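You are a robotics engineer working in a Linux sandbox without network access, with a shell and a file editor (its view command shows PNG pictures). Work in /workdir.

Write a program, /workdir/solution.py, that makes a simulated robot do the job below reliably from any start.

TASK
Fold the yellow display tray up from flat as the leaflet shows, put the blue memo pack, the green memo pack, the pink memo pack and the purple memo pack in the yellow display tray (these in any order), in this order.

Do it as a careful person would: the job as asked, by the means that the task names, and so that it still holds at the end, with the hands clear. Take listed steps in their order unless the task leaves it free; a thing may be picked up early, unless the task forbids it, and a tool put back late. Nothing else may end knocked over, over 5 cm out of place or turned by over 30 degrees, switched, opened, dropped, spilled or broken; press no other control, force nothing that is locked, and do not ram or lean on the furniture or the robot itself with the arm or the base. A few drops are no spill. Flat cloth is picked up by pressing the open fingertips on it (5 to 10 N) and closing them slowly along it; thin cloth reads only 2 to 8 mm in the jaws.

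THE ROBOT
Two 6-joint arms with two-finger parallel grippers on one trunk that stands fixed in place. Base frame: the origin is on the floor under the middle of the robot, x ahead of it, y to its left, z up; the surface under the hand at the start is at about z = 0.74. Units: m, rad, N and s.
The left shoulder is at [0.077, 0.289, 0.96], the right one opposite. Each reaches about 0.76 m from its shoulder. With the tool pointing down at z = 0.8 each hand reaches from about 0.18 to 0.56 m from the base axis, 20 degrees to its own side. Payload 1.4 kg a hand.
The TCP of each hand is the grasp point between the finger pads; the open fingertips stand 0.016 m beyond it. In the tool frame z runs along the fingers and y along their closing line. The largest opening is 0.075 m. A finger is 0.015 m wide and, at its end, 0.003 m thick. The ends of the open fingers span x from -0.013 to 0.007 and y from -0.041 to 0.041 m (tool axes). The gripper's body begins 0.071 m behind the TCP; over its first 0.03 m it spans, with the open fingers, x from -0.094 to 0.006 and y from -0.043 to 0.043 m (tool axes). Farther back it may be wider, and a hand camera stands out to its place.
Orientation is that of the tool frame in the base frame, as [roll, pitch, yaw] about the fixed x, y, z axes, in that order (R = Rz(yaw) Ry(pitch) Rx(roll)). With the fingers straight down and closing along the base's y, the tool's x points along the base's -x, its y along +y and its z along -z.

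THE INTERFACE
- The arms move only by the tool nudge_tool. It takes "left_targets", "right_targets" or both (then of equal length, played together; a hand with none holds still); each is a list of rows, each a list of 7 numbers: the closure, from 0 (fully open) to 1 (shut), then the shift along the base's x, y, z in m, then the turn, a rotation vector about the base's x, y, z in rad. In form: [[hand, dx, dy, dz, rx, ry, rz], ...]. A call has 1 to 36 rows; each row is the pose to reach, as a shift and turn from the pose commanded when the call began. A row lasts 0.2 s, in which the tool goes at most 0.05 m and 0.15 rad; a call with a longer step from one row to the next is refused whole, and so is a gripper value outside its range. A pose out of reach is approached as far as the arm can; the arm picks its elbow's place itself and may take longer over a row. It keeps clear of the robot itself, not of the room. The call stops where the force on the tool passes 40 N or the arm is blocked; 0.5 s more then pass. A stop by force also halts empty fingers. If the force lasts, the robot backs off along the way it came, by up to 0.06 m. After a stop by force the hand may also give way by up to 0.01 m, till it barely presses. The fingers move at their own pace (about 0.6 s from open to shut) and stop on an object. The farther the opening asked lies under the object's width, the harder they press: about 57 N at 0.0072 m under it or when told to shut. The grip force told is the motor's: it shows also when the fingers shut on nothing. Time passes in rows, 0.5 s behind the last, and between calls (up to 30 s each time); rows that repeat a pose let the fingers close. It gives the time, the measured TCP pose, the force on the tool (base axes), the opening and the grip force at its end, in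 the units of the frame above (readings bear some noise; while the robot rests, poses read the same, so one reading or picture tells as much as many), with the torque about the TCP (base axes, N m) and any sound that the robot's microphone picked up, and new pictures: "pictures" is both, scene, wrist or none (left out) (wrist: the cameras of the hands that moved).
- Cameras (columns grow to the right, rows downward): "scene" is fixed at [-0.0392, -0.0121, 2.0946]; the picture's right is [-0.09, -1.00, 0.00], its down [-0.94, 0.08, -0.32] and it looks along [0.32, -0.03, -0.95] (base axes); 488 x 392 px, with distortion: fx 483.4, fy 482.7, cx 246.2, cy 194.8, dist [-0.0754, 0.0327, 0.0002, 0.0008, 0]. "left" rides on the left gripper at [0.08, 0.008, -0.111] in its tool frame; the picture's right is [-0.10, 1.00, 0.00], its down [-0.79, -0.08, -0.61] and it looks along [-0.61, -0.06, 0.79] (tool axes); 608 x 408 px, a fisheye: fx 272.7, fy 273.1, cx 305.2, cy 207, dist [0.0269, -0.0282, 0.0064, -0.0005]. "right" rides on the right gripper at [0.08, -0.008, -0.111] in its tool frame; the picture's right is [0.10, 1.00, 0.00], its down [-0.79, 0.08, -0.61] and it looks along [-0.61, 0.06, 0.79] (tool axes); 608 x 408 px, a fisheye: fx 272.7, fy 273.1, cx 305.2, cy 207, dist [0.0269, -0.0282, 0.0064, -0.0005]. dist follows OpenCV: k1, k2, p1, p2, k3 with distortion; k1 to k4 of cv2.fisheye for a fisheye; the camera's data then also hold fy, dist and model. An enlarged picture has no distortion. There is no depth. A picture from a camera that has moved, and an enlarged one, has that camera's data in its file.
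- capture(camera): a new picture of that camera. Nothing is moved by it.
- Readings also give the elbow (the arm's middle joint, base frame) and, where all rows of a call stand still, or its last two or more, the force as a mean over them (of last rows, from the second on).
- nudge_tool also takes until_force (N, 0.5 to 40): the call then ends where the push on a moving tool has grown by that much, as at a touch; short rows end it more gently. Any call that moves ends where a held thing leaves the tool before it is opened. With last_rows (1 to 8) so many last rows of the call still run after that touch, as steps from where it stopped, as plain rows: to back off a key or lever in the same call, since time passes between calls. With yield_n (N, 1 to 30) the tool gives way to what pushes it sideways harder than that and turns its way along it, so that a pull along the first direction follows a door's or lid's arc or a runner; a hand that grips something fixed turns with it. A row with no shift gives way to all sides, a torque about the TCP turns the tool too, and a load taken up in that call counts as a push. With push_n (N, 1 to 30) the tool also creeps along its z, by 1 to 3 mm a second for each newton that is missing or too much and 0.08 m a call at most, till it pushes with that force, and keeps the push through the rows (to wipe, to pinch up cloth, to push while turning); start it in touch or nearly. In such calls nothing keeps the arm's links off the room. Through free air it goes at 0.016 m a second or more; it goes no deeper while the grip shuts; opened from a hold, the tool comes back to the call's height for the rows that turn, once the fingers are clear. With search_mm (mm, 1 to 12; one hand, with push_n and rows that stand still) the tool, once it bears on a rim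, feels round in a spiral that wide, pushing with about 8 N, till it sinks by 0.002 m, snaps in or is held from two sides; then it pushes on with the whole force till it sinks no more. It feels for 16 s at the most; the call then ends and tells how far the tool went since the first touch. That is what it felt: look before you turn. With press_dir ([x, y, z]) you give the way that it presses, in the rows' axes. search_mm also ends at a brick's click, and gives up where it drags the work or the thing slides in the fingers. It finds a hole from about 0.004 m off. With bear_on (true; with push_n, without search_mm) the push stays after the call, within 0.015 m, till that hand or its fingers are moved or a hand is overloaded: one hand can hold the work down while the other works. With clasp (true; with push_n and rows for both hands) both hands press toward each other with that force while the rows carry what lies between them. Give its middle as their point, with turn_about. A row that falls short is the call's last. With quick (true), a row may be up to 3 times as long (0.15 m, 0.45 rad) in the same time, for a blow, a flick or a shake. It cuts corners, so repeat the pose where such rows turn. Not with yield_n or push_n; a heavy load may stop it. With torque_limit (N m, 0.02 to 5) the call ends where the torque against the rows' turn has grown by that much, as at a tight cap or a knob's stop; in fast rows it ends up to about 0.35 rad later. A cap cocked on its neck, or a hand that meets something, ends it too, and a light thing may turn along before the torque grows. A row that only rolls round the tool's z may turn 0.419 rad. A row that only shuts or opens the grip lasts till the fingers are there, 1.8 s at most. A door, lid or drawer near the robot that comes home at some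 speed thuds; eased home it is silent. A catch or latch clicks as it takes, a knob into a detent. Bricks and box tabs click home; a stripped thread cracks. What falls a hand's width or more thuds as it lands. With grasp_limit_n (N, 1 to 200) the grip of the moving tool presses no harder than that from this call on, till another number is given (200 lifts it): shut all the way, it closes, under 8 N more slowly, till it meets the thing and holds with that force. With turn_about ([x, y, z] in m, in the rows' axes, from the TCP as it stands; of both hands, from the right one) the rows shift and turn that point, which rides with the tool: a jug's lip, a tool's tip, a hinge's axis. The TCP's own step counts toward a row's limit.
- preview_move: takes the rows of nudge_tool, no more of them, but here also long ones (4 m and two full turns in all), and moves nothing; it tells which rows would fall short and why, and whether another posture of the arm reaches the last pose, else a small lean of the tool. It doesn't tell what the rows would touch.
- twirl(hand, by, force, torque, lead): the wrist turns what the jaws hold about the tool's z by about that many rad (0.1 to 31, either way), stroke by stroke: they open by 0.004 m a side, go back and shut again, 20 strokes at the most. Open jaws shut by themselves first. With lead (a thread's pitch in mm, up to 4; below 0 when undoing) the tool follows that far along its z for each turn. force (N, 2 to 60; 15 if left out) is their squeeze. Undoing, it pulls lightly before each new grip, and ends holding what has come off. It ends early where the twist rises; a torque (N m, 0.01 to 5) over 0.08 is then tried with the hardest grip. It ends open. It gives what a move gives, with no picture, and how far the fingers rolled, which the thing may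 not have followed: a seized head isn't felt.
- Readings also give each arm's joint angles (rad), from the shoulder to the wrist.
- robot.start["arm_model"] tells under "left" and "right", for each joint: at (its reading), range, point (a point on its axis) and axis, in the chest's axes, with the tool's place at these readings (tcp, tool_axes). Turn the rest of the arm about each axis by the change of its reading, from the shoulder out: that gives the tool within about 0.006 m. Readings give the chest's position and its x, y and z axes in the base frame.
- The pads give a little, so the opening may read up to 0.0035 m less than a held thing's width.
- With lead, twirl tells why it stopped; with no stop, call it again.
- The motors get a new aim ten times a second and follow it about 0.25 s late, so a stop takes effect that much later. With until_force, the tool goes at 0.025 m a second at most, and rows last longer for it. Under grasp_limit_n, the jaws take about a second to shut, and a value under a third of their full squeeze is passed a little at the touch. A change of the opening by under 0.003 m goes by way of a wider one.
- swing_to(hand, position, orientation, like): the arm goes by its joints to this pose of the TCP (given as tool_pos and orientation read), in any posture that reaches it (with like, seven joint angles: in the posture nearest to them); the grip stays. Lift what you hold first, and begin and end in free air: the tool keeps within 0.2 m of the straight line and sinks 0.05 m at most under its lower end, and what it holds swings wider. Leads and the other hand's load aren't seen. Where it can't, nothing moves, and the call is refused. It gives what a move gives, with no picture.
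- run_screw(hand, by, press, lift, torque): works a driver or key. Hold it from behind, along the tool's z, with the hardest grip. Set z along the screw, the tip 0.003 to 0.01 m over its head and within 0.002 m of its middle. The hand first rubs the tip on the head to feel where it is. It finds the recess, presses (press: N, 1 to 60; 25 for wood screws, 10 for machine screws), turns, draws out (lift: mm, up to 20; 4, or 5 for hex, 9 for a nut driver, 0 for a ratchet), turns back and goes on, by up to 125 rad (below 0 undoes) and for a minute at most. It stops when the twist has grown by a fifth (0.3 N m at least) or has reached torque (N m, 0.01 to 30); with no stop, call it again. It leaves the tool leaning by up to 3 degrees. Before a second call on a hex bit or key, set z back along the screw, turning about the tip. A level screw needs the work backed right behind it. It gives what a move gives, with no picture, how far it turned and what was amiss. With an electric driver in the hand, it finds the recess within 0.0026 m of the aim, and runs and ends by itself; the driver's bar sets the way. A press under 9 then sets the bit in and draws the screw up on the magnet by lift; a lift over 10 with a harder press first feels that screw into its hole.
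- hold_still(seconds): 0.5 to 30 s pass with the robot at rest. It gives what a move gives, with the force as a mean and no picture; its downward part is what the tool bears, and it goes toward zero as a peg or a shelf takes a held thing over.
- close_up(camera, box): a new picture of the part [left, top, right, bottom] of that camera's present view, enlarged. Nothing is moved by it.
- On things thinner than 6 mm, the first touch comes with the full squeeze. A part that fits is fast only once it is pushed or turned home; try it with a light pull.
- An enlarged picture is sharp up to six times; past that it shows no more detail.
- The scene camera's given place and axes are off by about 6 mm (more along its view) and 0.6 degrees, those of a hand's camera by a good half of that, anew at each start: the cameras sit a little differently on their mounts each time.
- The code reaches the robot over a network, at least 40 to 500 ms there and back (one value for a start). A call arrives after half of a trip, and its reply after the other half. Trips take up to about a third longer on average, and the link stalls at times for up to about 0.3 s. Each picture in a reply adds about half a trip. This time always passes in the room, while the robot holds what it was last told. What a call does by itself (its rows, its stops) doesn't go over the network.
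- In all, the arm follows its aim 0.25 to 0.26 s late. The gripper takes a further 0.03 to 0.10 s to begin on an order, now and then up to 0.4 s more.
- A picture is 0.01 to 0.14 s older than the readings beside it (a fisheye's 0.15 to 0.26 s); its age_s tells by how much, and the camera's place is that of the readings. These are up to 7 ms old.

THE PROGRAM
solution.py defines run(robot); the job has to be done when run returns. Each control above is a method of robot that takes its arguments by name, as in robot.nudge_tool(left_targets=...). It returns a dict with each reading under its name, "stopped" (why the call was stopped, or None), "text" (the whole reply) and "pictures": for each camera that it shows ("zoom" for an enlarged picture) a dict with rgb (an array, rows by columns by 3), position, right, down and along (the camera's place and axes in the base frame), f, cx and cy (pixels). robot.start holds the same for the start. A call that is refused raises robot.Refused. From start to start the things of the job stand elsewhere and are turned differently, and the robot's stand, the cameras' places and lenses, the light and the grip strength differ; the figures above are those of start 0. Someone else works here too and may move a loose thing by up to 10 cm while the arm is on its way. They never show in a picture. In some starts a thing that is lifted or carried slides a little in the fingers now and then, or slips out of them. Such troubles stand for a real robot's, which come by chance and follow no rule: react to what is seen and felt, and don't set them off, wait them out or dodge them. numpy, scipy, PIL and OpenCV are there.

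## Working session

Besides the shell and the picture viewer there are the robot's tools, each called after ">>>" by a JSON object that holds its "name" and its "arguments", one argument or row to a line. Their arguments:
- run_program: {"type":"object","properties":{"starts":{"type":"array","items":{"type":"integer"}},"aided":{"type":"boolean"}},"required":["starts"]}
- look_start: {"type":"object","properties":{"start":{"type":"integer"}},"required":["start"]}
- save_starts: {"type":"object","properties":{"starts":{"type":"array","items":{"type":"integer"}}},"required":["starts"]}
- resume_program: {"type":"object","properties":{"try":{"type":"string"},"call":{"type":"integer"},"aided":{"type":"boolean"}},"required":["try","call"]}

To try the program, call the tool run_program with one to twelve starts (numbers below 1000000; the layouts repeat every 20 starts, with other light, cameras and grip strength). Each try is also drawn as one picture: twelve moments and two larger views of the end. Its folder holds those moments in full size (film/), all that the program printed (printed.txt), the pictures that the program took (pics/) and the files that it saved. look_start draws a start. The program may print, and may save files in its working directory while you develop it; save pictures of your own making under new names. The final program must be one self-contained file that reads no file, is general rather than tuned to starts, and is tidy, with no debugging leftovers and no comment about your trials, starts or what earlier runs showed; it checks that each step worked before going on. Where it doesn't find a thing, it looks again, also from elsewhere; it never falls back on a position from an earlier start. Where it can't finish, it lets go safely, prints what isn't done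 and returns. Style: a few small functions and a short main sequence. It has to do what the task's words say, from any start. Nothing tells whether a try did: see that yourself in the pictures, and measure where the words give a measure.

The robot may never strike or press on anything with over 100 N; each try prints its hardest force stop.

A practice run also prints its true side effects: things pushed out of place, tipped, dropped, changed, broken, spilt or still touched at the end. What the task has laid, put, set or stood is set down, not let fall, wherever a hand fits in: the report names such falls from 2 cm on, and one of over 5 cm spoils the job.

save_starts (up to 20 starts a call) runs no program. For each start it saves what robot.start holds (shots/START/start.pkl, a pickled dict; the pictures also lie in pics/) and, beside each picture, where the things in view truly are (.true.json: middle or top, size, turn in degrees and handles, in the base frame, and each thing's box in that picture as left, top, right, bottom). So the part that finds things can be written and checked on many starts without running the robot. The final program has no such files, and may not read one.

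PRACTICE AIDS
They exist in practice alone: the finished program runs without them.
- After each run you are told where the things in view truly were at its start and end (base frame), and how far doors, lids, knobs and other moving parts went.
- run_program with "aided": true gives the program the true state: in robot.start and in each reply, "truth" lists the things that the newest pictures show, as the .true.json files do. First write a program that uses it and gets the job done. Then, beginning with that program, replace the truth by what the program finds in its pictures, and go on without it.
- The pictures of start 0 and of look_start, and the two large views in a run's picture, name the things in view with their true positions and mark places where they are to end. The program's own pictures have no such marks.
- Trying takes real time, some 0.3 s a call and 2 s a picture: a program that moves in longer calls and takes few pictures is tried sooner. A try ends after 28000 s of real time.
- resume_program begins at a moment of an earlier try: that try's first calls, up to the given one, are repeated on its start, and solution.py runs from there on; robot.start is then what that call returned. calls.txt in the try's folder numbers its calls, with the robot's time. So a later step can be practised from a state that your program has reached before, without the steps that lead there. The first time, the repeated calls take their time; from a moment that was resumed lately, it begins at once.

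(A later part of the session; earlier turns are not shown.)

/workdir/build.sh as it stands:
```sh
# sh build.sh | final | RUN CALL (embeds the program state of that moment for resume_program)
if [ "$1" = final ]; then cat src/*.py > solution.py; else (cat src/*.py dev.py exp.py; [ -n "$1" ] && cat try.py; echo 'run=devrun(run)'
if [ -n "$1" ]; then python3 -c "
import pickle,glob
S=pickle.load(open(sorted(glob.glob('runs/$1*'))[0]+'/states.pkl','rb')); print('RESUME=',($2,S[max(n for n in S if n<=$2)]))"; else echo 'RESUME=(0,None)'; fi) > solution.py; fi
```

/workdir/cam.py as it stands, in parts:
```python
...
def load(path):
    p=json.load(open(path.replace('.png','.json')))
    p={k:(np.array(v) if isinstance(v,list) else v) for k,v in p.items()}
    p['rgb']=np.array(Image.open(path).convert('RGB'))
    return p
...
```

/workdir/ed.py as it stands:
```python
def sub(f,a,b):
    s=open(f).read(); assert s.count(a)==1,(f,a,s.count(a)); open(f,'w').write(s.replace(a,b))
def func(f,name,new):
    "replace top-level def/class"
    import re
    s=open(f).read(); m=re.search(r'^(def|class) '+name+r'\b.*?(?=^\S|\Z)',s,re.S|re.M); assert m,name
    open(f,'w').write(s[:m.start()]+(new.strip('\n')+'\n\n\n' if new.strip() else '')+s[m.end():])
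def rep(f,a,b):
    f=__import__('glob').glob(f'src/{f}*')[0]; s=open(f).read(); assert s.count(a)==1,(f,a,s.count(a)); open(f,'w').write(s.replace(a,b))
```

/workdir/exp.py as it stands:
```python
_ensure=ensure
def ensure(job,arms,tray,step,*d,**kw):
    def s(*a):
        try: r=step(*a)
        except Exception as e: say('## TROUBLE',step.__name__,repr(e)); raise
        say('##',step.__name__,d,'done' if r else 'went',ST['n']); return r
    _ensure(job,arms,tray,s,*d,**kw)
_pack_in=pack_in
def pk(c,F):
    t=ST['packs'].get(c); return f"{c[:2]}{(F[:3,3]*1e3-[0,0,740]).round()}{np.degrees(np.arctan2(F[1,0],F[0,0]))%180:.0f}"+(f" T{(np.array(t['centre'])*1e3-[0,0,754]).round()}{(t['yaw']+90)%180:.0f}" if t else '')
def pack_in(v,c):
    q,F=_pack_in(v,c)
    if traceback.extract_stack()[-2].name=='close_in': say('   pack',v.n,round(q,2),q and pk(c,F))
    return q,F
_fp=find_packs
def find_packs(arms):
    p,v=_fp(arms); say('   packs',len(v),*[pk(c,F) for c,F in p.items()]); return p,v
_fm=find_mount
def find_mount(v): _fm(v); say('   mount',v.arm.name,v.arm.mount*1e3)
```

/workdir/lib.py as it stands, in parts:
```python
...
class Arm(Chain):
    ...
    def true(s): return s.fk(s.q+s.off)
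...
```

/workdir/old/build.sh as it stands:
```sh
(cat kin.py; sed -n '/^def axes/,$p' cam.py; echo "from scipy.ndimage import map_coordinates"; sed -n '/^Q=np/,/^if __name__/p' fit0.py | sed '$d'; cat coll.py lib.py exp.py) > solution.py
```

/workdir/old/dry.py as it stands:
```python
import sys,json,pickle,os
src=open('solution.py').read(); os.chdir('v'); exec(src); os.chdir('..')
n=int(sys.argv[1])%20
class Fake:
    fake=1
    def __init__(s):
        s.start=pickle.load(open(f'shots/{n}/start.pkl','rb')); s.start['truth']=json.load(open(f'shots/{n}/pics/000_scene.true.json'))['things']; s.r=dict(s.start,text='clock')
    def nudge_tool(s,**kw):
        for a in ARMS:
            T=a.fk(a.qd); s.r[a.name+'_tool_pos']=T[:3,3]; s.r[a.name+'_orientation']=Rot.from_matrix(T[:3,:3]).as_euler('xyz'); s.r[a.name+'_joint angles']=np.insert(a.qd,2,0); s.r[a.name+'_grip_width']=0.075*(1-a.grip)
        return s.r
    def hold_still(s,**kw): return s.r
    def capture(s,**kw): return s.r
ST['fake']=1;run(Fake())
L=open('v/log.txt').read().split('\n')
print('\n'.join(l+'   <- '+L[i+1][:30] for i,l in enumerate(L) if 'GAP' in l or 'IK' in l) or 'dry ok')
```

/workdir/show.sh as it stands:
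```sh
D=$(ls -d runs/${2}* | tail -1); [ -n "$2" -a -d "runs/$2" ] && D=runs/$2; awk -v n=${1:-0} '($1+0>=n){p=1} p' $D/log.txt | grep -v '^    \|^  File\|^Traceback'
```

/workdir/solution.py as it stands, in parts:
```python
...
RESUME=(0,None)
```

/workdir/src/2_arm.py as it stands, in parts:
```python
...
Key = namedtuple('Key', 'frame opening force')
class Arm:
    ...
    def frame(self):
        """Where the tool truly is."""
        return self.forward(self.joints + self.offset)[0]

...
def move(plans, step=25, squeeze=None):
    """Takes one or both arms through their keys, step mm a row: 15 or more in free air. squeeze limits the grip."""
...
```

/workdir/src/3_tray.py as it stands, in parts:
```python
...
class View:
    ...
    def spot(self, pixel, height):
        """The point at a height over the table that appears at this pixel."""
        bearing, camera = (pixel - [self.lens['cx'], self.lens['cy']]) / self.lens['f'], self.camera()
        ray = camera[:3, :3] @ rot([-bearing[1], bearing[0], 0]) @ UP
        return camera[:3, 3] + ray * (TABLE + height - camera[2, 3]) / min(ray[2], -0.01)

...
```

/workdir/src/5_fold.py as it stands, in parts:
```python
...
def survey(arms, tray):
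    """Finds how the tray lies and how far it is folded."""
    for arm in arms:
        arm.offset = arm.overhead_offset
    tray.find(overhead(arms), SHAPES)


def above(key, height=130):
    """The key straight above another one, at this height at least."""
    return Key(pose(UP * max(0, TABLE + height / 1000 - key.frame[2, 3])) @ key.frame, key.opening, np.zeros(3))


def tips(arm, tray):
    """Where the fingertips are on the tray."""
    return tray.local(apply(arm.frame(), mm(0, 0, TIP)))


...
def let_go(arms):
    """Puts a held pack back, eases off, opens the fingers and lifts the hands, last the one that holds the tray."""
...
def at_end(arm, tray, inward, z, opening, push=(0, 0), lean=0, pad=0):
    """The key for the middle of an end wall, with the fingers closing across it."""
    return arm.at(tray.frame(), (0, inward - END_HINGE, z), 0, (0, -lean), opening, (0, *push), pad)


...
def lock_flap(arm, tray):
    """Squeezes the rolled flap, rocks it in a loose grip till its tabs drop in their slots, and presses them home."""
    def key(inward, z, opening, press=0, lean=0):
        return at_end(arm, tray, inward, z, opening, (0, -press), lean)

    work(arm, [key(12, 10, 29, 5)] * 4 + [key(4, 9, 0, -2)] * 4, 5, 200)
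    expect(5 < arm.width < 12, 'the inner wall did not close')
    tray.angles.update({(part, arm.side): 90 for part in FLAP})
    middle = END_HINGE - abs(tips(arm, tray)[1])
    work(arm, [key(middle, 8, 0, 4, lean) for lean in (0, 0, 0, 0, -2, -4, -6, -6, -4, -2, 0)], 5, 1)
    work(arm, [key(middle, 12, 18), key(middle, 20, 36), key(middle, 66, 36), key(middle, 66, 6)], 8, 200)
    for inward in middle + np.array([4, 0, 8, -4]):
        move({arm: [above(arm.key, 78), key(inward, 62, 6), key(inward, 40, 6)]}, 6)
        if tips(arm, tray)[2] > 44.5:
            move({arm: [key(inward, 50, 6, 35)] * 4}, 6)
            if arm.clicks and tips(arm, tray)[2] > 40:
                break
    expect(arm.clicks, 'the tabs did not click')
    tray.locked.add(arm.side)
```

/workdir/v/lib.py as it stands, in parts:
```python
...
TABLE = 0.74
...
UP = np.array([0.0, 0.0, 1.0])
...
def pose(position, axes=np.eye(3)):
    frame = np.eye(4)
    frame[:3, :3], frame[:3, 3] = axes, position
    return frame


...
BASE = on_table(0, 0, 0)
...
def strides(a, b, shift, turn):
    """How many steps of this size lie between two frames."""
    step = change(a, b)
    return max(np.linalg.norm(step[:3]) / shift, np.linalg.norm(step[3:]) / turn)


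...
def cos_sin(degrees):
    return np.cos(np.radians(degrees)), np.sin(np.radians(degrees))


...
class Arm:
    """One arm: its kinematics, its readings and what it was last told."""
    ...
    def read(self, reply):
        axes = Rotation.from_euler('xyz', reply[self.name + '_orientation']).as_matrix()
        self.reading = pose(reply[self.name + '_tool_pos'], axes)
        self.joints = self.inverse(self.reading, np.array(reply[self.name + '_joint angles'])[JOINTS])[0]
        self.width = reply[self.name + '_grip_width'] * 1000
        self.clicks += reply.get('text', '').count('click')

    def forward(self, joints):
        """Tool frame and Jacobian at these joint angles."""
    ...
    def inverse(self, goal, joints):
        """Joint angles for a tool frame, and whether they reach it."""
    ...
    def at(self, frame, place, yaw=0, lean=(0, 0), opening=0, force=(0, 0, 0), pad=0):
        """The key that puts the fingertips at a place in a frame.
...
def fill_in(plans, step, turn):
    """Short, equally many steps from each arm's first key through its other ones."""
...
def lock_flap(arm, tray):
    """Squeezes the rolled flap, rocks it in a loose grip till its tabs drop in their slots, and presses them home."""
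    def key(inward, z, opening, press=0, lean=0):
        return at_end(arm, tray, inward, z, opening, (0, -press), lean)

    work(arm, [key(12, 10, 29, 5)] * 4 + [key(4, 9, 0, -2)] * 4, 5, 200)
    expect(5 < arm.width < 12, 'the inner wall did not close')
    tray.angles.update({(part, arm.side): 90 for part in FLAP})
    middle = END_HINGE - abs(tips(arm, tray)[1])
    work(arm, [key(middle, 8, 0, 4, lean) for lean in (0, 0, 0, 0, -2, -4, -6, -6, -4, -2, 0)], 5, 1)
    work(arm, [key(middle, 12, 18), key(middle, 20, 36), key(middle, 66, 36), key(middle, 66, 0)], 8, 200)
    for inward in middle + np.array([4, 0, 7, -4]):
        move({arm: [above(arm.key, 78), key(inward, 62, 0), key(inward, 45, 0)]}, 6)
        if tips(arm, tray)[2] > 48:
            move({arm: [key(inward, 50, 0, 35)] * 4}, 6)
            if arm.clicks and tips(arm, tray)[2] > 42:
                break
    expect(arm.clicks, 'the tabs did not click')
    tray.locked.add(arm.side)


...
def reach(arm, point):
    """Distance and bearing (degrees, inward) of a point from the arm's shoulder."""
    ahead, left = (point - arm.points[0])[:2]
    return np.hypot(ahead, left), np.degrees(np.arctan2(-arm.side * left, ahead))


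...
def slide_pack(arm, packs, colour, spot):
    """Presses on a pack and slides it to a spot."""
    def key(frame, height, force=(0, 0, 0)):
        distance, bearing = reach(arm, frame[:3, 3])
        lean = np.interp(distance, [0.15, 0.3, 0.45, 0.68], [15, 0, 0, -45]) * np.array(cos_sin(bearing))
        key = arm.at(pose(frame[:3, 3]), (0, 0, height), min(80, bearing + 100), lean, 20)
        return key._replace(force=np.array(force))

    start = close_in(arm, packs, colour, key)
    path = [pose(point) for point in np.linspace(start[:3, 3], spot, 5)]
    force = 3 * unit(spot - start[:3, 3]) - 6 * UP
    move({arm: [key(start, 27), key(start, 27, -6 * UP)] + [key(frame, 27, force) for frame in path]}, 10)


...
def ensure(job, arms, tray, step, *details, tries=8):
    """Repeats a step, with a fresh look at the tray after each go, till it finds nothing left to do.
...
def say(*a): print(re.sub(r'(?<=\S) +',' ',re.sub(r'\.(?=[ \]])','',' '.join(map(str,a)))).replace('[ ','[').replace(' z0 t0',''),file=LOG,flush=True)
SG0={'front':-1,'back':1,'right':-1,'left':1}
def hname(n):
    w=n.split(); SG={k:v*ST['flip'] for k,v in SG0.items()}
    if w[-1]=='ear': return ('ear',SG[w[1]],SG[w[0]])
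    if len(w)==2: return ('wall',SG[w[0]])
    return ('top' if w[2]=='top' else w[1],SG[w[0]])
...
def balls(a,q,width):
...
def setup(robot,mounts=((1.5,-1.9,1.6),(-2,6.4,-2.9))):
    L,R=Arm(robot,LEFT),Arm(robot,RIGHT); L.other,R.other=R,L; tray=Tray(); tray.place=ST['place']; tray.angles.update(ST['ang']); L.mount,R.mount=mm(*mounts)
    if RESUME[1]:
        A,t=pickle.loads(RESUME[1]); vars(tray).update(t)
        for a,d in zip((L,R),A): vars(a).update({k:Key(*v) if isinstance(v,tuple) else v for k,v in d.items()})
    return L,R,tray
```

View /workdir/v/a.png

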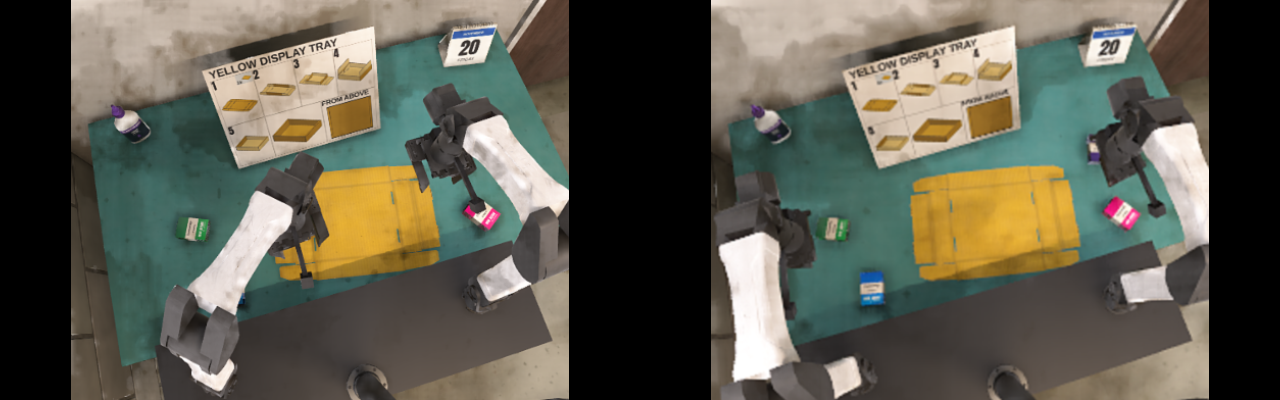

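```bash
cd /workdir && sh show.sh 32 070_start105 | grep -v "^   fit" | head -22 | cut -c1-170; python3 - <<'E'
import glob,json,numpy as np
P=[]
for n in range(20):
    T={}
    for f in glob.glob(f'shots/{n}/pics/*.true.json'):
        d=json.load(open(f)); d=d if isinstance(d,list) else d.get('things',d)
        for t in d:
            if 'pack' in t['name']: T[t['name']]=t.get('centre',t.get('middle'))
    P+=[(c[0],abs(c[1]),n) for c in T.values()]
P=np.array(P); print(len(P)); print(P[np.argsort(P[:,0])][:14].round(3).tolist()); d=np.hypot(P[:,0]-.077,P[:,1]-.289); print(np.c_[P,d][np.argsort(-d)][:8].round(3).tolist())
E
grep -h "^   pack " runs/0[56]*/log.txt | awk '{print $4,$5,$7,$8}' | sed 's/[a-zT]*\[//g' | awk 'NF==4{ if($1<235||$1>660) print $1,$2}' | sort -n | uniq | awk 'NR<=6{print} {a[NR]=$0} END{for(i=NR-5;i<=NR;i++)print a[i]}' | tr '\n' ';'
```

```text
32 close_in:933 L[-151 338 104] e[-1 2 -1] F[-1 2 2] w20.0 T[338 -100 -10] 
   pack 33 2.72 bl[238 251 -5]171 T[252 253 0]169
34 close_in:933 L[-150 333 55] e[-0 1 -0] F[0 1 1] w20.0 T[338 -100 -10] 
   pack 35 0 0
36 close_in:933 L[-147 330 71] e[3 -2 1] F[0 0 -3] w20.0 T[338 -100 -10] 
   pack 37 1.8 bl[175 193 -2]174 T[191 198 0]169
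  GAP BODY close_in:933 (-17, 'left', 3, 3)
38 close_in:933 L[-203 263 58] e[1 -3 -0] F[-0 3 2] w20.0 T[338 -100 -10] 
   pack 39 2.22 bl[177 193 -5]171 T[191 198 0]169
  GAP BODY slide_pack:955 (-17, 'left', 10, 1)
  !! 40 nudge_tool ["left hand out of reach, approached as far as the arm can: row 1 (row 1: the arm would meet the robot's body; short by 0.018 m and 0.052 rad)"]
40 slide_pack:955 L[-203 262 57] e[-118 -234 30] F[-1 3 2] w20.0 T[338 -100 -10] 
## TROUBLE walls_up Trouble('a pose was out of reach')
  GAP BODY let_go:605 (-17, 'left', 3, 2)
41 let_go:605 L[-186 258 81] e[4 -5 -3] F[-0 -1 -3] w58.1 T[338 -100 -10] 
  GAP BODY let_go:605 (-17, 'left', 3, 0)
42 let_go:605 R[111 -245 250] e[0 -1 0] F[-4 0 -2] w18.0 T[338 -100 -10] 
  GAP BODY overhead:567 (-9, 'left', 3, 0)
43 overhead:567 L[-57 257 168] e[4 -6 -2] F[-3 1 -1] w0.0 R[129 -49 164] e[1 2 -1] F[-5 -3 -2] w0.0 T[338 -100 -10] 
46 find_packs:868 L[-109 403 248] e[1 -5 -2] F[-3 -2 -2] w0.0 R[-11 -228 251] e[1 -2 1] F[4 0 1] w0.0 T[338 -100 -10] 
49 find_packs:868 L[3 461 247] e[-0 -4 -3] F[-5 -2 -2] w0.0 R[113 -245 249] e[0 1 -1] F[-3 1 -1] w0.0 T[338 -100 -10] 
52 find_packs:868 L[66 392 236] e[1 -2 -4] F[5 2 2] w0.0 R[146 -159 238] e[-4 0 -2] F[4 0 2] w0.0 T[338 -100 -10] 
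80
[[0.214, 0.38, 14.0], [0.216, 0.253, 13.0], [0.229, 0.263, 14.0], [0.236, 0.524, 17.0], [0.238, 0.399, 7.0], [0.251, 0.261, 15.0], [0.252, 0.363, 13.0], [0.252, 0.253, 5.0], [0.258, 0.434, 5.0], [0.265, 0.334, 10.0], [0.265, 0.215, 17.0], [0.265, 0.342, 0.0], [0.269, 0.498, 12.0], [0.27, 0.272, 8.0]]
[[0.709, 0.197, 2.0, 0.639], [0.695, 0.434, 6.0, 0.635], [0.674, 0.278, 18.0, 0.597], [0.624, 0.407, 3.0, 0.56], [0.635, 0.264, 8.0, 0.559], [0.627, 0.207, 6.0, 0.556], [0.586, 0.464, 18.0, 0.538], [0.598, 0.379, 8.0, 0.529]]
214 -390;215 -383;216 -385;217 -378;220 251;222 249;709 -435;710 -432;710 -433;712 -435;714 -422;717 -424;
```

```bash
cd /workdir && cat > tmap.py <<'E'
import sys,pickle,os
os.system('cat src/*.py dev.py > v/lib.py'); os.chdir('v'); RESUME=(0,None); exec(compile(open('lib.py').read(),'v/lib.py','exec')); os.chdir('..')
class F: start=pickle.load(open('shots/10/start.pkl','rb'))
arm=Arm(F,int(sys.argv[1]))
def old(p,height):
    distance, bearing = reach(arm, p)
    lean = np.interp(distance, [0.15, 0.3, 0.45, 0.68], [15, 0, 0, -45]) * np.array(cos_sin(bearing))
    return arm.at(pose(p), (0, 0, height), min(80, bearing + 100), lean, 20)
def new(p,height):
    distance, bearing = reach(arm, p)
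    duck = np.interp(p[0], [0.15, 0.29], [45, 0])
    lean = np.interp(distance, [0.45, 0.76], [0, -60]) * np.array(cos_sin(bearing)) + (duck, 0)
    return arm.at(pose(p), ((height-27)*duck/45, 0, height), min(80, bearing + 100), lean, 20)
k0=arm.at(BASE,(410,-360,250),0,(-20,0)); q0=arm.inverse(k0.frame,arm.joints)[0]
def test(f,x,y):
    p=np.array([x,arm.side*y,.74]); spot=np.array([.39,arm.side*.38,.74])
    keys=[k0,f(p,110),f(p,60),f(p,27)]+[f(s,27) for s in np.linspace(p,spot,5)]
    q=q0; body=99; lim=(9,0); bad=0
    for k in fill_in({arm:keys},40,.15)[arm]:
        q,ok=arm.inverse(k.frame,q); d=np.minimum(q-arm.limits[:,0],arm.limits[:,1]-q); lim=min(lim,(d.min(),d.argmin()+1))
        bad=max(bad,strides(arm.forward(q)[0],k.frame,.02,.2))
        C,r=(b[:-12] for b in balls(arm,q,20)); body=min(body,1e3*(np.linalg.norm(np.maximum(np.abs(C-[-.83,0,.84])-[1,.43,.025],0),axis=1)-r).min())
    return (f'X{lim[1]}' if bad>1 else f'l{lim[1]}' if lim[0]<.03 else '')+(f'b{body:.0f}' if body<8 else '') or '.'
Y=[.1,.16,.22,.28,.34,.4,.46,.52,.58,.64]
for f in (old,new)[int(sys.argv[2]):]:
    print(f.__name__,Y)
    for x in (.15,.17,.19,.21,.24,.28,.35,.5,.6,.68,.72,.76,.8,.83): print(x,*[test(f,x,y).rjust(6) for y in Y],flush=True)
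E
timeout 400 python3 tmap.py -1 0
```

```text
old [0.1, 0.16, 0.22, 0.28, 0.34, 0.4, 0.46, 0.52, 0.58, 0.64]
0.15   b-18   b-21   b-18   b-18   b-18   b-18   b-10      .      .      .
0.17   b-18   b-18   b-18   b-17   b-17   b-14    b-2      .      .      .
0.19   b-17   b-15    b-6    b-2    b-2    b-3     b2      .      .      .
0.21    b-2     b5      .      .      .      .      .      .      .      .
0.24      .      .      .      .      .      .      .      .      .      .
0.28      .      .      .      .      .      .      .      .      .      .
0.35      .      .      .      .      .      .      .      .      .      .
0.5      .      .      .      .      .      .      .      .      .      .
0.6      .      .      .      .      .      .      .      .      .      .
0.68      .      .      .      .      .      .      .      .      .      .
0.72      .      .      .      .      .      .      .      .      .     X2
0.76     X4     X3      .      .      .      .     X2     X3     X3     X2
0.8     X2     X4     X2     X3     X2     X3     X2     X3     X6     X3
0.83     X3     X3     X2     X2     X3     X2     X3     X2     X2     X3
new [0.1, 0.16, 0.22, 0.28, 0.34, 0.4, 0.46, 0.52, 0.58, 0.64]
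0.15  l4b-6    b-6    b-6    b-6    b-5     b3      .      .     l4     X4
0.17     b3     b3     b3     b3     b3      .      .      .      .     l4
0.19      .      .      .      .      .      .      .      .      .      .
0.21      .      .      .      .      .      .      .      .      .      .
0.24      .      .      .      .      .      .      .      .      .      .
0.28      .      .      .      .      .      .      .      .      .      .
0.35      .      .      .      .      .      .      .      .      .      .
0.5      .      .      .      .      .      .      .      .      .      .
0.6      .      .      .      .      .      .      .      .      .      .
0.68      .      .      .      .      .      .      .      .      .      .
0.72      .      .      .      .      .      .      .      .      .      .
0.76     X2      .      .      .      .      .      .      .      .     X6
0.8     X2     X2      .      .      .      .      .     X6     X2     X6
0.83     X3     X2     X3     X3     X3     X2     X2     X3     X3     X2
```

```bash
cd /workdir && cp old/src068/5_fold.py src/5_fold.py && PYTHONPATH=. python3 - <<'E'
from ed import *
rep('6','''    """Presses on a pack and slides it to a spot."""
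''','''    """Presses on a pack and slides it to a spot. The hand leans to reach far out, or in under the robot's trunk."""
''')
rep('6',"""        lean = np.interp(distance, [0.15, 0.3, 0.45, 0.68], [15, 0, 0, -45]) * np.array(cos_sin(bearing))
        key = arm.at(pose(frame[:3, 3]), (0, 0, height), min(80, bearing + 100), lean, 20)
""","""        under = np.interp(frame[0, 3], [0.15, 0.29], [1, 0])
        lean = np.interp(distance, [0.45, 0.76], [0, -60]) * np.array(cos_sin(bearing)) + (45 * under, 0)
        key = arm.at(pose(frame[:3, 3]), (under * (height - 20), 0, height), min(80, bearing + 100), lean, 20)
""")
rep('5','''    """The key straight above another one, at this height at least."""
    return Key(pose(UP * max(0, TABLE + height / 1000 - key.frame[2, 3])) @ key.frame, key.opening, np.zeros(3))
''','''    """The key above another one, at this height at least and clear of the robot's trunk."""
    x, y, z = key.frame[:3, 3]
    return Key(pose([max(x, 0.23), y, max(z, TABLE + height / 1000)], key.frame[:3, :3]), key.opening, np.zeros(3))
''')
E
cat > try.py <<'E'
def run(robot):
    L,R,tray=setup(robot); arm=R; O=0
    def key(inward, z, opening, press=0, lean=-10):
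        return at_end(arm, tray, inward, z, opening, (0, -press), lean)
    for inward in 6+np.array([-3,-1,1,3,5,7,9,11]):
        say('inward',inward)
        move({arm: [above(arm.key, 78), key(inward, 62, O), key(inward, 40, O)]}, 6)
        if tips(arm, tray)[2] > 44.5:
            move({arm: [key(inward, 50, O, 35)] * 4}, 6)
E
sh build.sh 066_start23 216
```

```text
(no output)
```

>>> {"name": "resume_program", "arguments": {
  "try": "066_start23",
  "call": 216,
  "aided": true
}}

```text
start 23: the program ran to its end; ended at 608 s after 17 calls; force stops 0; side effects: display back is still touched; picture: runs/071_start23/film.png
truly, at the start (base frame, m): yellow display tray middle [0.361, -0.109, 0.741], turned -77.0 degrees; blue memo pack middle [0.441, 0.338, 0.754], turned 69.0 degrees; yellow display tray inside top [0.365, -0.108, 0.743], turned -77.0 degrees; green memo pack middle [0.562, 0.212, 0.754], turned -101.0 degrees; pink memo pack middle [0.33, -0.443, 0.754], turned 32.0 degrees; purple memo pack middle [0.624, -0.407, 0.754], turned 26.0 degrees; yellow display tray right outer wall middle [0.393, -0.248, 0.741], turned to 0.0 degrees (shut 90.0, open 0.0); yellow display tray right wall top middle [0.399, -0.275, 0.741], turned to 0.0 degrees (shut 90.0, open 0.0); yellow display tray right front ear middle [0.278, -0.292, 0.741], turned to 0.0 degrees (shut 90.0, open 0.0); yellow display tray right inner wall middle [0.405, -0.301, 0.741], turned to 0.0 degrees (shut 90.0, open 0.0); yellow display tray front wall middle [0.241, -0.136, 0.741], turned to 0.0 degrees (shut 90.0, open 0.0); yellow display tray right back ear middle [0.515, -0.238, 0.741], turned to 0.0 degrees (shut 90.0, open 0.0); yellow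 display tray back wall middle [0.482, -0.082, 0.741], turned to 0.0 degrees (shut 90.0, open 0.0); yellow display tray left outer wall middle [0.33, 0.03, 0.741], turned to 0.0 degrees (shut 90.0, open 0.0); yellow display tray left front ear middle [0.207, 0.02, 0.741], turned to 0.0 degrees (shut 90.0, open 0.0); yellow display tray left wall top middle [0.324, 0.057, 0.741], turned to 0.0 degrees (shut 90.0, open 0.0)
truly, at the end (base frame, m): yellow display tray middle [0.366, 0.012, 0.741], turned -91.0 degrees; blue memo pack middle [0.441, 0.338, 0.754], turned 69.0 degrees; yellow display tray inside top [0.37, 0.012, 0.743], turned -91.0 degrees; green memo pack middle [0.562, 0.212, 0.754], turned -101.0 degrees; pink memo pack middle [0.33, -0.443, 0.754], turned 32.0 degrees; purple memo pack middle [0.624, -0.407, 0.754], turned 26.0 degrees; yellow display tray right wall top middle [0.363, -0.103, 0.789], turned to 94.3 degrees (shut 90.0, open 0.0); yellow display tray right inner wall middle [0.363, -0.099, 0.765], turned to 84.9 degrees (shut 90.0, open 0.0); yellow display tray right outer wall middle [0.363, -0.107, 0.766], turned to 89.4 degrees (shut 90.0, open 0.0); yellow display tray right front ear middle [0.307, -0.102, 0.767], turned to 89.7 degrees (shut 90.0, open 0.0); yellow display tray back wall middle [0.466, 0.009, 0.766], turned to 88.5 degrees (shut 90.0, open 0.0); yellow display tray left inner wall middle [0.369, 0.123, 0.766], turned to 86.6 degrees (shut 90.0, open 0.0); yellow display tray left outer wall middle [0.369, 0.13, 0.766], turned to 89.4 degrees (shut 90.0, open 0.0); yellow display tray left wall top middle [0.369, 0.127, 0.789], turned to 92.6 degrees (shut 90.0, open 0.0); yellow display tray front wall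 middle [0.265, 0.014, 0.766], turned to 86.0 degrees (shut 90.0, open 0.0); display tray leaflet middle [0.689, -0.1, 0.873], turned -94.0 degrees
truly, parts that move: yellow display tray right outer wall turns from 90 (shut) to 0 (open) degrees: 0 at the start, 0 to 90.5 on the way, 89.4 at the end; yellow display tray right wall top turns from 90 (shut) to 0 (open) degrees: 0 at the start, 0 to 94.3 on the way, 94.3 at the end; yellow display tray right front ear turns from 90 (shut) to 0 (open) degrees: 0 at the start, 0 to 90 on the way, 89.7 at the end; yellow display tray right inner wall turns from 90 (shut) to 0 (open) degrees: 0 at the start, 0 to 97.8 on the way, 84.9 at the end; yellow display tray front wall turns from 90 (shut) to 0 (open) degrees: 0 at the start, 0 to 86.1 on the way, 86 at the end; yellow display tray right back ear turns from 90 (shut) to 0 (open) degrees: 0 at the start, 0 to 0 on the way, 0 at the end; yellow display tray back wall turns from 90 (shut) to 0 (open) degrees: 0 at the start, 0 to 88.5 on the way, 88.5 at the end; yellow display tray left outer wall turns from 90 (shut) to 0 (open) degrees: 0 at the start, 0 to 89.4 on the way, 89.4 at the end
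```

```bash
cd /workdir && cat $(ls -d runs/* | tail -1)/log.txt | sed 's/ T\[.*\] / /; s/[fb]w=[0-9]* //g; s/[rl][fb]e=[0-9]* //g; s/ lO=.*//' | cut -c1-130
```

```text
inward 3
220 run:1296 R[-1 -117 48] e[-1 -2 8] F[-0 -2 8] w0.0 rO=89 rT=81 rI=98
221 run:1298 R[-1 -116 46] e[-1 -1 -4] F[0 -1 25] w0.0 rO=90 rT=81 rI=98
inward 5
222 run:1296 R[-0 -114 50] e[-0 -1 10] F[2 -1 8] w0.0 rO=90 rT=81 rI=98
223 run:1298 R[-0 -114 47] e[-0 -0 -3] F[-1 -3 26] w0.0 rO=90 rT=81 rI=98
inward 7
224 run:1296 R[-2 -114 50] e[-2 -3 10] F[2 -0 10] w0.0 rO=90 rT=81 rI=98
225 run:1298 R[-1 -113 47] e[-1 -2 -3] F[-2 -3 25] w0.0 rO=90 rT=81 rI=98
inward 9
226 run:1296 R[-2 -111 50] e[-2 -2 10] F[0 -1 7] w0.0 rO=90 rT=81 rI=98
227 run:1298 R[-1 -111 47] e[-1 -1 -3] F[-1 -2 25] w0.0 rO=90 rT=88 rI=91
inward 11
228 run:1296 R[-2 -110 50] e[-2 -2 10] F[1 -0 7] w0.0 rO=89 rT=88 rI=91
229 run:1298 R[-2 -109 47] e[-2 -1 -3] F[-0 -1 26] w0.0 rO=90 rT=94 rI=85
inward 13
230 run:1296 R[-0 -106 49] e[-0 -1 9] F[1 0 6] w0.0 rO=89 rT=94 rI=85
231 run:1298 R[1 -104 44] e[1 1 -6] F[-1 -3 24] w0.0 rO=90 rT=94 rI=85
inward 15
232 run:1296 R[-1 -104 41] e[-1 -1 1] F[-0 -0 2] w0.0 rO=89 rT=94 rI=85
inward 17
233 run:1296 R[-1 -102 40] e[-1 -1 -0] F[-0 -0 2] w0.0 rO=89 rT=94 rI=85
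```

```bash
cd /workdir && PYTHONPATH=. python3 - <<'E'
from ed import *
rep('5',"key(middle, 66, 36), key(middle, 66, 0)], 8, 200)","key(middle, 66, 36), key(middle, 66, 6)], 8, 200)")
rep('5',"""    for inward in middle + np.array([4, 0, 7, -4]):
        move({arm: [above(arm.key, 78), key(inward, 62, 0), key(inward, 45, 0)]}, 6)
        if tips(arm, tray)[2] > 48:
            move({arm: [key(inward, 50, 0, 35)] * 4}, 6)
            if arm.clicks and tips(arm, tray)[2] > 42:
                break
""","""    for count, inward in enumerate(middle + np.array([1, -1, 3, -4, 7]), 1):
        move({arm: [above(arm.key, 78), key(inward, 62, 6), key(inward, 40, 6)]}, 6)
        if tips(arm, tray)[2] > 44.5:
            move({arm: [key(inward, 50, 6, 35)] * 4}, 6)
        if arm.clicks and count >= 3:
            break
""")
E
cat > try.py <<'E'
def run(robot):
    L,R,tray=setup(robot); arms=[R,L]
    let_go(arms); survey(arms,tray)
    ensure('x',arms,tray,blank_ready,tries=6)
E
sh build.sh 070_start105 37
```

```text
(no output)
```

>>> {"name": "resume_program", "arguments": {
  "try": "070_start105",
  "call": 37,
  "aided": true
}}

```text
start 105: the program ran to its end; ended at 195 s after 48 calls; force stops 0; side effects: none; picture: runs/072_start105/film.png
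truly, at the start (base frame, m): yellow display tray middle [0.338, -0.1, 0.741], turned 80.0 degrees; blue memo pack middle [0.252, 0.253, 0.754], turned -101.0 degrees; yellow display tray inside top [0.334, -0.1, 0.743], turned 80.0 degrees; green memo pack middle [0.432, 0.32, 0.754], turned -21.0 degrees; pink memo pack middle [0.258, -0.434, 0.754], turned -56.0 degrees; purple memo pack middle [0.451, -0.444, 0.754], turned 73.0 degrees; yellow display tray left wall top middle [0.308, -0.268, 0.741], turned to 0.0 degrees (shut 90.0, open 0.0); yellow display tray left inner wall middle [0.303, -0.294, 0.741], turned to 0.0 degrees (shut 90.0, open 0.0); yellow display tray left outer wall middle [0.313, -0.241, 0.741], turned to 0.0 degrees (shut 90.0, open 0.0); yellow display tray right back ear middle [0.247, 0.078, 0.741], turned to 0.0 degrees (shut 90.0, open 0.0); yellow display tray right outer wall middle [0.364, 0.04, 0.741], turned to 0.0 degrees (shut 90.0, open 0.0); yellow display tray right wall top middle [0.368, 0.067, 0.741], turned to 0.0 degrees (shut 90.0, open 0.0); yellow display tray left front ear middle [0.43, -0.279, 0.741], turned to 0.0 degrees (shut 90.0, open 0.0); yellow display tray right inner wall middle [0.373, 0.093, 0.741], turned to 0.0 degrees (shut 90.0, open 0.0); yellow display tray left back ear middle [0.19, -0.236, 0.741], turned to 0.0 degrees (shut 90.0, open 0.0); yellow display tray back wall middle [0.217, -0.079, 0.741], turned to 0.0 degrees (shut 90.0, open 0.0)
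truly, at the end (base frame, m): yellow display tray middle [0.367, -0.018, 0.742], turned 88.0 degrees; blue memo pack middle [0.34, 0.4, 0.754], turned -100.0 degrees; yellow display tray inside top [0.363, -0.017, 0.743], turned 88.0 degrees; green memo pack middle [0.444, 0.363, 0.754], turned -21.0 degrees; pink memo pack middle [0.258, -0.434, 0.754], turned -56.0 degrees; purple memo pack middle [0.451, -0.444, 0.754], turned 73.0 degrees; yellow display tray left inner wall middle [0.359, -0.214, 0.742], turned to 0.2 degrees (shut 90.0, open 0.0); yellow display tray left wall top middle [0.36, -0.187, 0.742], turned to -0.2 degrees (shut 90.0, open 0.0); yellow display tray right inner wall middle [0.375, 0.179, 0.742], turned to 0.0 degrees (shut 90.0, open 0.0); yellow display tray left front ear middle [0.482, -0.182, 0.742], turned to 0.0 degrees (shut 90.0, open 0.0); yellow display tray left outer wall middle [0.361, -0.16, 0.742], turned to 0.0 degrees (shut 90.0, open 0.0); yellow display tray right wall top middle [0.374, 0.152, 0.741], turned to -0.0 degrees (shut 90.0, open 0.0); yellow display tray right front ear middle [0.495, 0.137, 0.742], turned to 0.0 degrees (shut 90.0, open 0.0); yellow display tray right outer wall middle [0.373, 0.125, 0.742], turned to -0.0 degrees (shut 90.0, open 0.0); yellow display tray left back ear middle [0.238, -0.172, 0.742], turned to 0.0 degrees (shut 90.0, open 0.0); yellow display tray right back ear middle [0.252, 0.147, 0.742], turned to 0.0 degrees (shut 90.0, open 0.0)
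truly, parts that move: yellow display tray left wall top turns from 90 (shut) to 0 (open) degrees: 0 at the start, -0.3 to 0 on the way, -0.2 at the end; yellow display tray left inner wall turns from 90 (shut) to 0 (open) degrees: 0 at the start, 0 to 0.4 on the way, 0.2 at the end; yellow display tray left outer wall turns from 90 (shut) to 0 (open) degrees: 0 at the start, 0 to 0 on the way, 0 at the end; yellow display tray right back ear turns from 90 (shut) to 0 (open) degrees: 0 at the start, 0 to 0 on the way, 0 at the end; yellow display tray right outer wall turns from 90 (shut) to 0 (open) degrees: 0 at the start, 0 to 0 on the way, -0 at the end; yellow display tray right wall top turns from 90 (shut) to 0 (open) degrees: 0 at the start, -0.1 to 0 on the way, -0 at the end; yellow display tray left front ear turns from 90 (shut) to 0 (open) degrees: 0 at the start, 0 to 0 on the way, 0 at the end; yellow display tray right inner wall turns from 90 (shut) to 0 (open) degrees: 0 at the start, 0 to 0.1 on the way, 0 at the end
```

```bash
cd /workdir && grep -v "^   fit\|find_packs\|overhead:" $(ls -d runs/* | tail -1)/log.txt | sed 's/ T\[[-0-9 ]*\] $//' | cut -c1-170 | head -40
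```

```text
40 let_go:606 R[110 -243 250] e[0 1 0] F[-4 1 -2] w18.0
41 let_go:606 L[-133 333 85] e[2 1 1] F[1 -1 -3] w58.1
   packs 4 bl[179 196 -8]171 T[191 198 0]169 gr[438 368 -17]71 T[444 363 0]69 pi[256 -437 -5]34 T[258 -434 0]34 pu[458 -447 -11]162 T[451 -444 0]163
51 close_in:934 L[-128 277 101] e[1 -2 -1] F[-4 2 0] w19.8
   pack 52 1.9 bl[171 193 0]171 T[191 198 0]169
53 close_in:934 L[-177 271 61] e[-3 1 1] F[0 1 2] w19.8
   pack 54 2.1 bl[173 193 0]171 T[191 198 0]169
56 slide_pack:957 L[-76 500 28] e[5 6 1] F[-4 -3 5] w19.8
## blank_ready () went 56
57 let_go:606 R[113 -242 249] e[0 1 0] F[-3 1 -1] w18.0
58 let_go:606 L[-75 502 84] e[1 2 -0] F[1 1 -2] w57.6
   packs 4 bl[326 409 -7]171 T[340 400 0]170 gr[438 369 -16]71 T[444 363 0]69 pi[255 -435 1]36 T[258 -434 0]34 pu[459 -447 -11]162 T[451 -444 0]163
68 slide_blank:619 R[48 -192 39] e[-5 0 -1] F[-0 0 2] w0.0 L[-7 190 39] e[-1 -2 -1] F[-3 3 2] w0.0
71 slide_blank:622 R[50 -195 4] e[-5 -3 1] F[-1 0 16] w0.0 L[-8 191 4] e[-4 -1 1] F[-1 0 15] w0.0 T[338 -100 -10] z1 t0 
72 slide_blank:624 R[89 -96 5] e[-5 -18 2] F[-4 -8 14] w0.0 L[-21 287 4] e[3 -6 1] F[3 -5 7] w0.0 T[364 -27 -3] z1 t0 
73 slide_blank:624 R[92 -85 5] e[-2 -8 2] F[-2 -7 19] w0.0 L[-25 297 3] e[-0 3 0] F[-2 -4 10] w0.0 T[367 -19 -3] z1 t0 
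74 slide_blank:624 R[93 -83 5] e[-1 -6 2] F[-2 -9 18] w0.0 L[-24 297 4] e[0 3 1] F[5 -3 8] w0.0 T[367 -18 -3] z1 t0 
## blank_ready () went 74
75 let_go:606 R[56 -198 85] e[2 0 1] F[-0 -1 -2] w18.0 T[367 -17 -3] z1 t0 
76 let_go:606 L[-2 196 84] e[2 0 -0] F[-0 -0 -3] w18.0 T[367 -18 -2] z1 t0 
   packs 4 bl[327 408 -11]171 T[340 400 0]170 gr[437 367 -16]71 T[444 363 0]69 pi[254 -434 2]34 T[258 -434 0]34 pu[456 -446 -8]164 T[451 -444 0]163
## blank_ready () done 85
```

```bash
cd /workdir && cp -r src old/src072 && timeout 250 python3 dry.py 0.36 1 | cut -c1-100 | head -12; sh build.sh; cat > tops.sh <<'E'
# tops.sh RUN : strip angles after each press
for d in runs/$1_*; do echo -n "${d#runs/} "; grep "lock_flap:790" $d/log.txt | awk '{s=substr($3,1,1)=="L"?"lT=":"rT="; for(i=1;i<=NF;i++) if(index($i,s)==1) printf "%s ",$i}'; echo; done
E
grep -n "key(inward, 50, 6, 35)" solution.py
```

```text
dry ok 
790:            move({arm: [key(inward, 50, 6, 35)] * 4}, 6)
```

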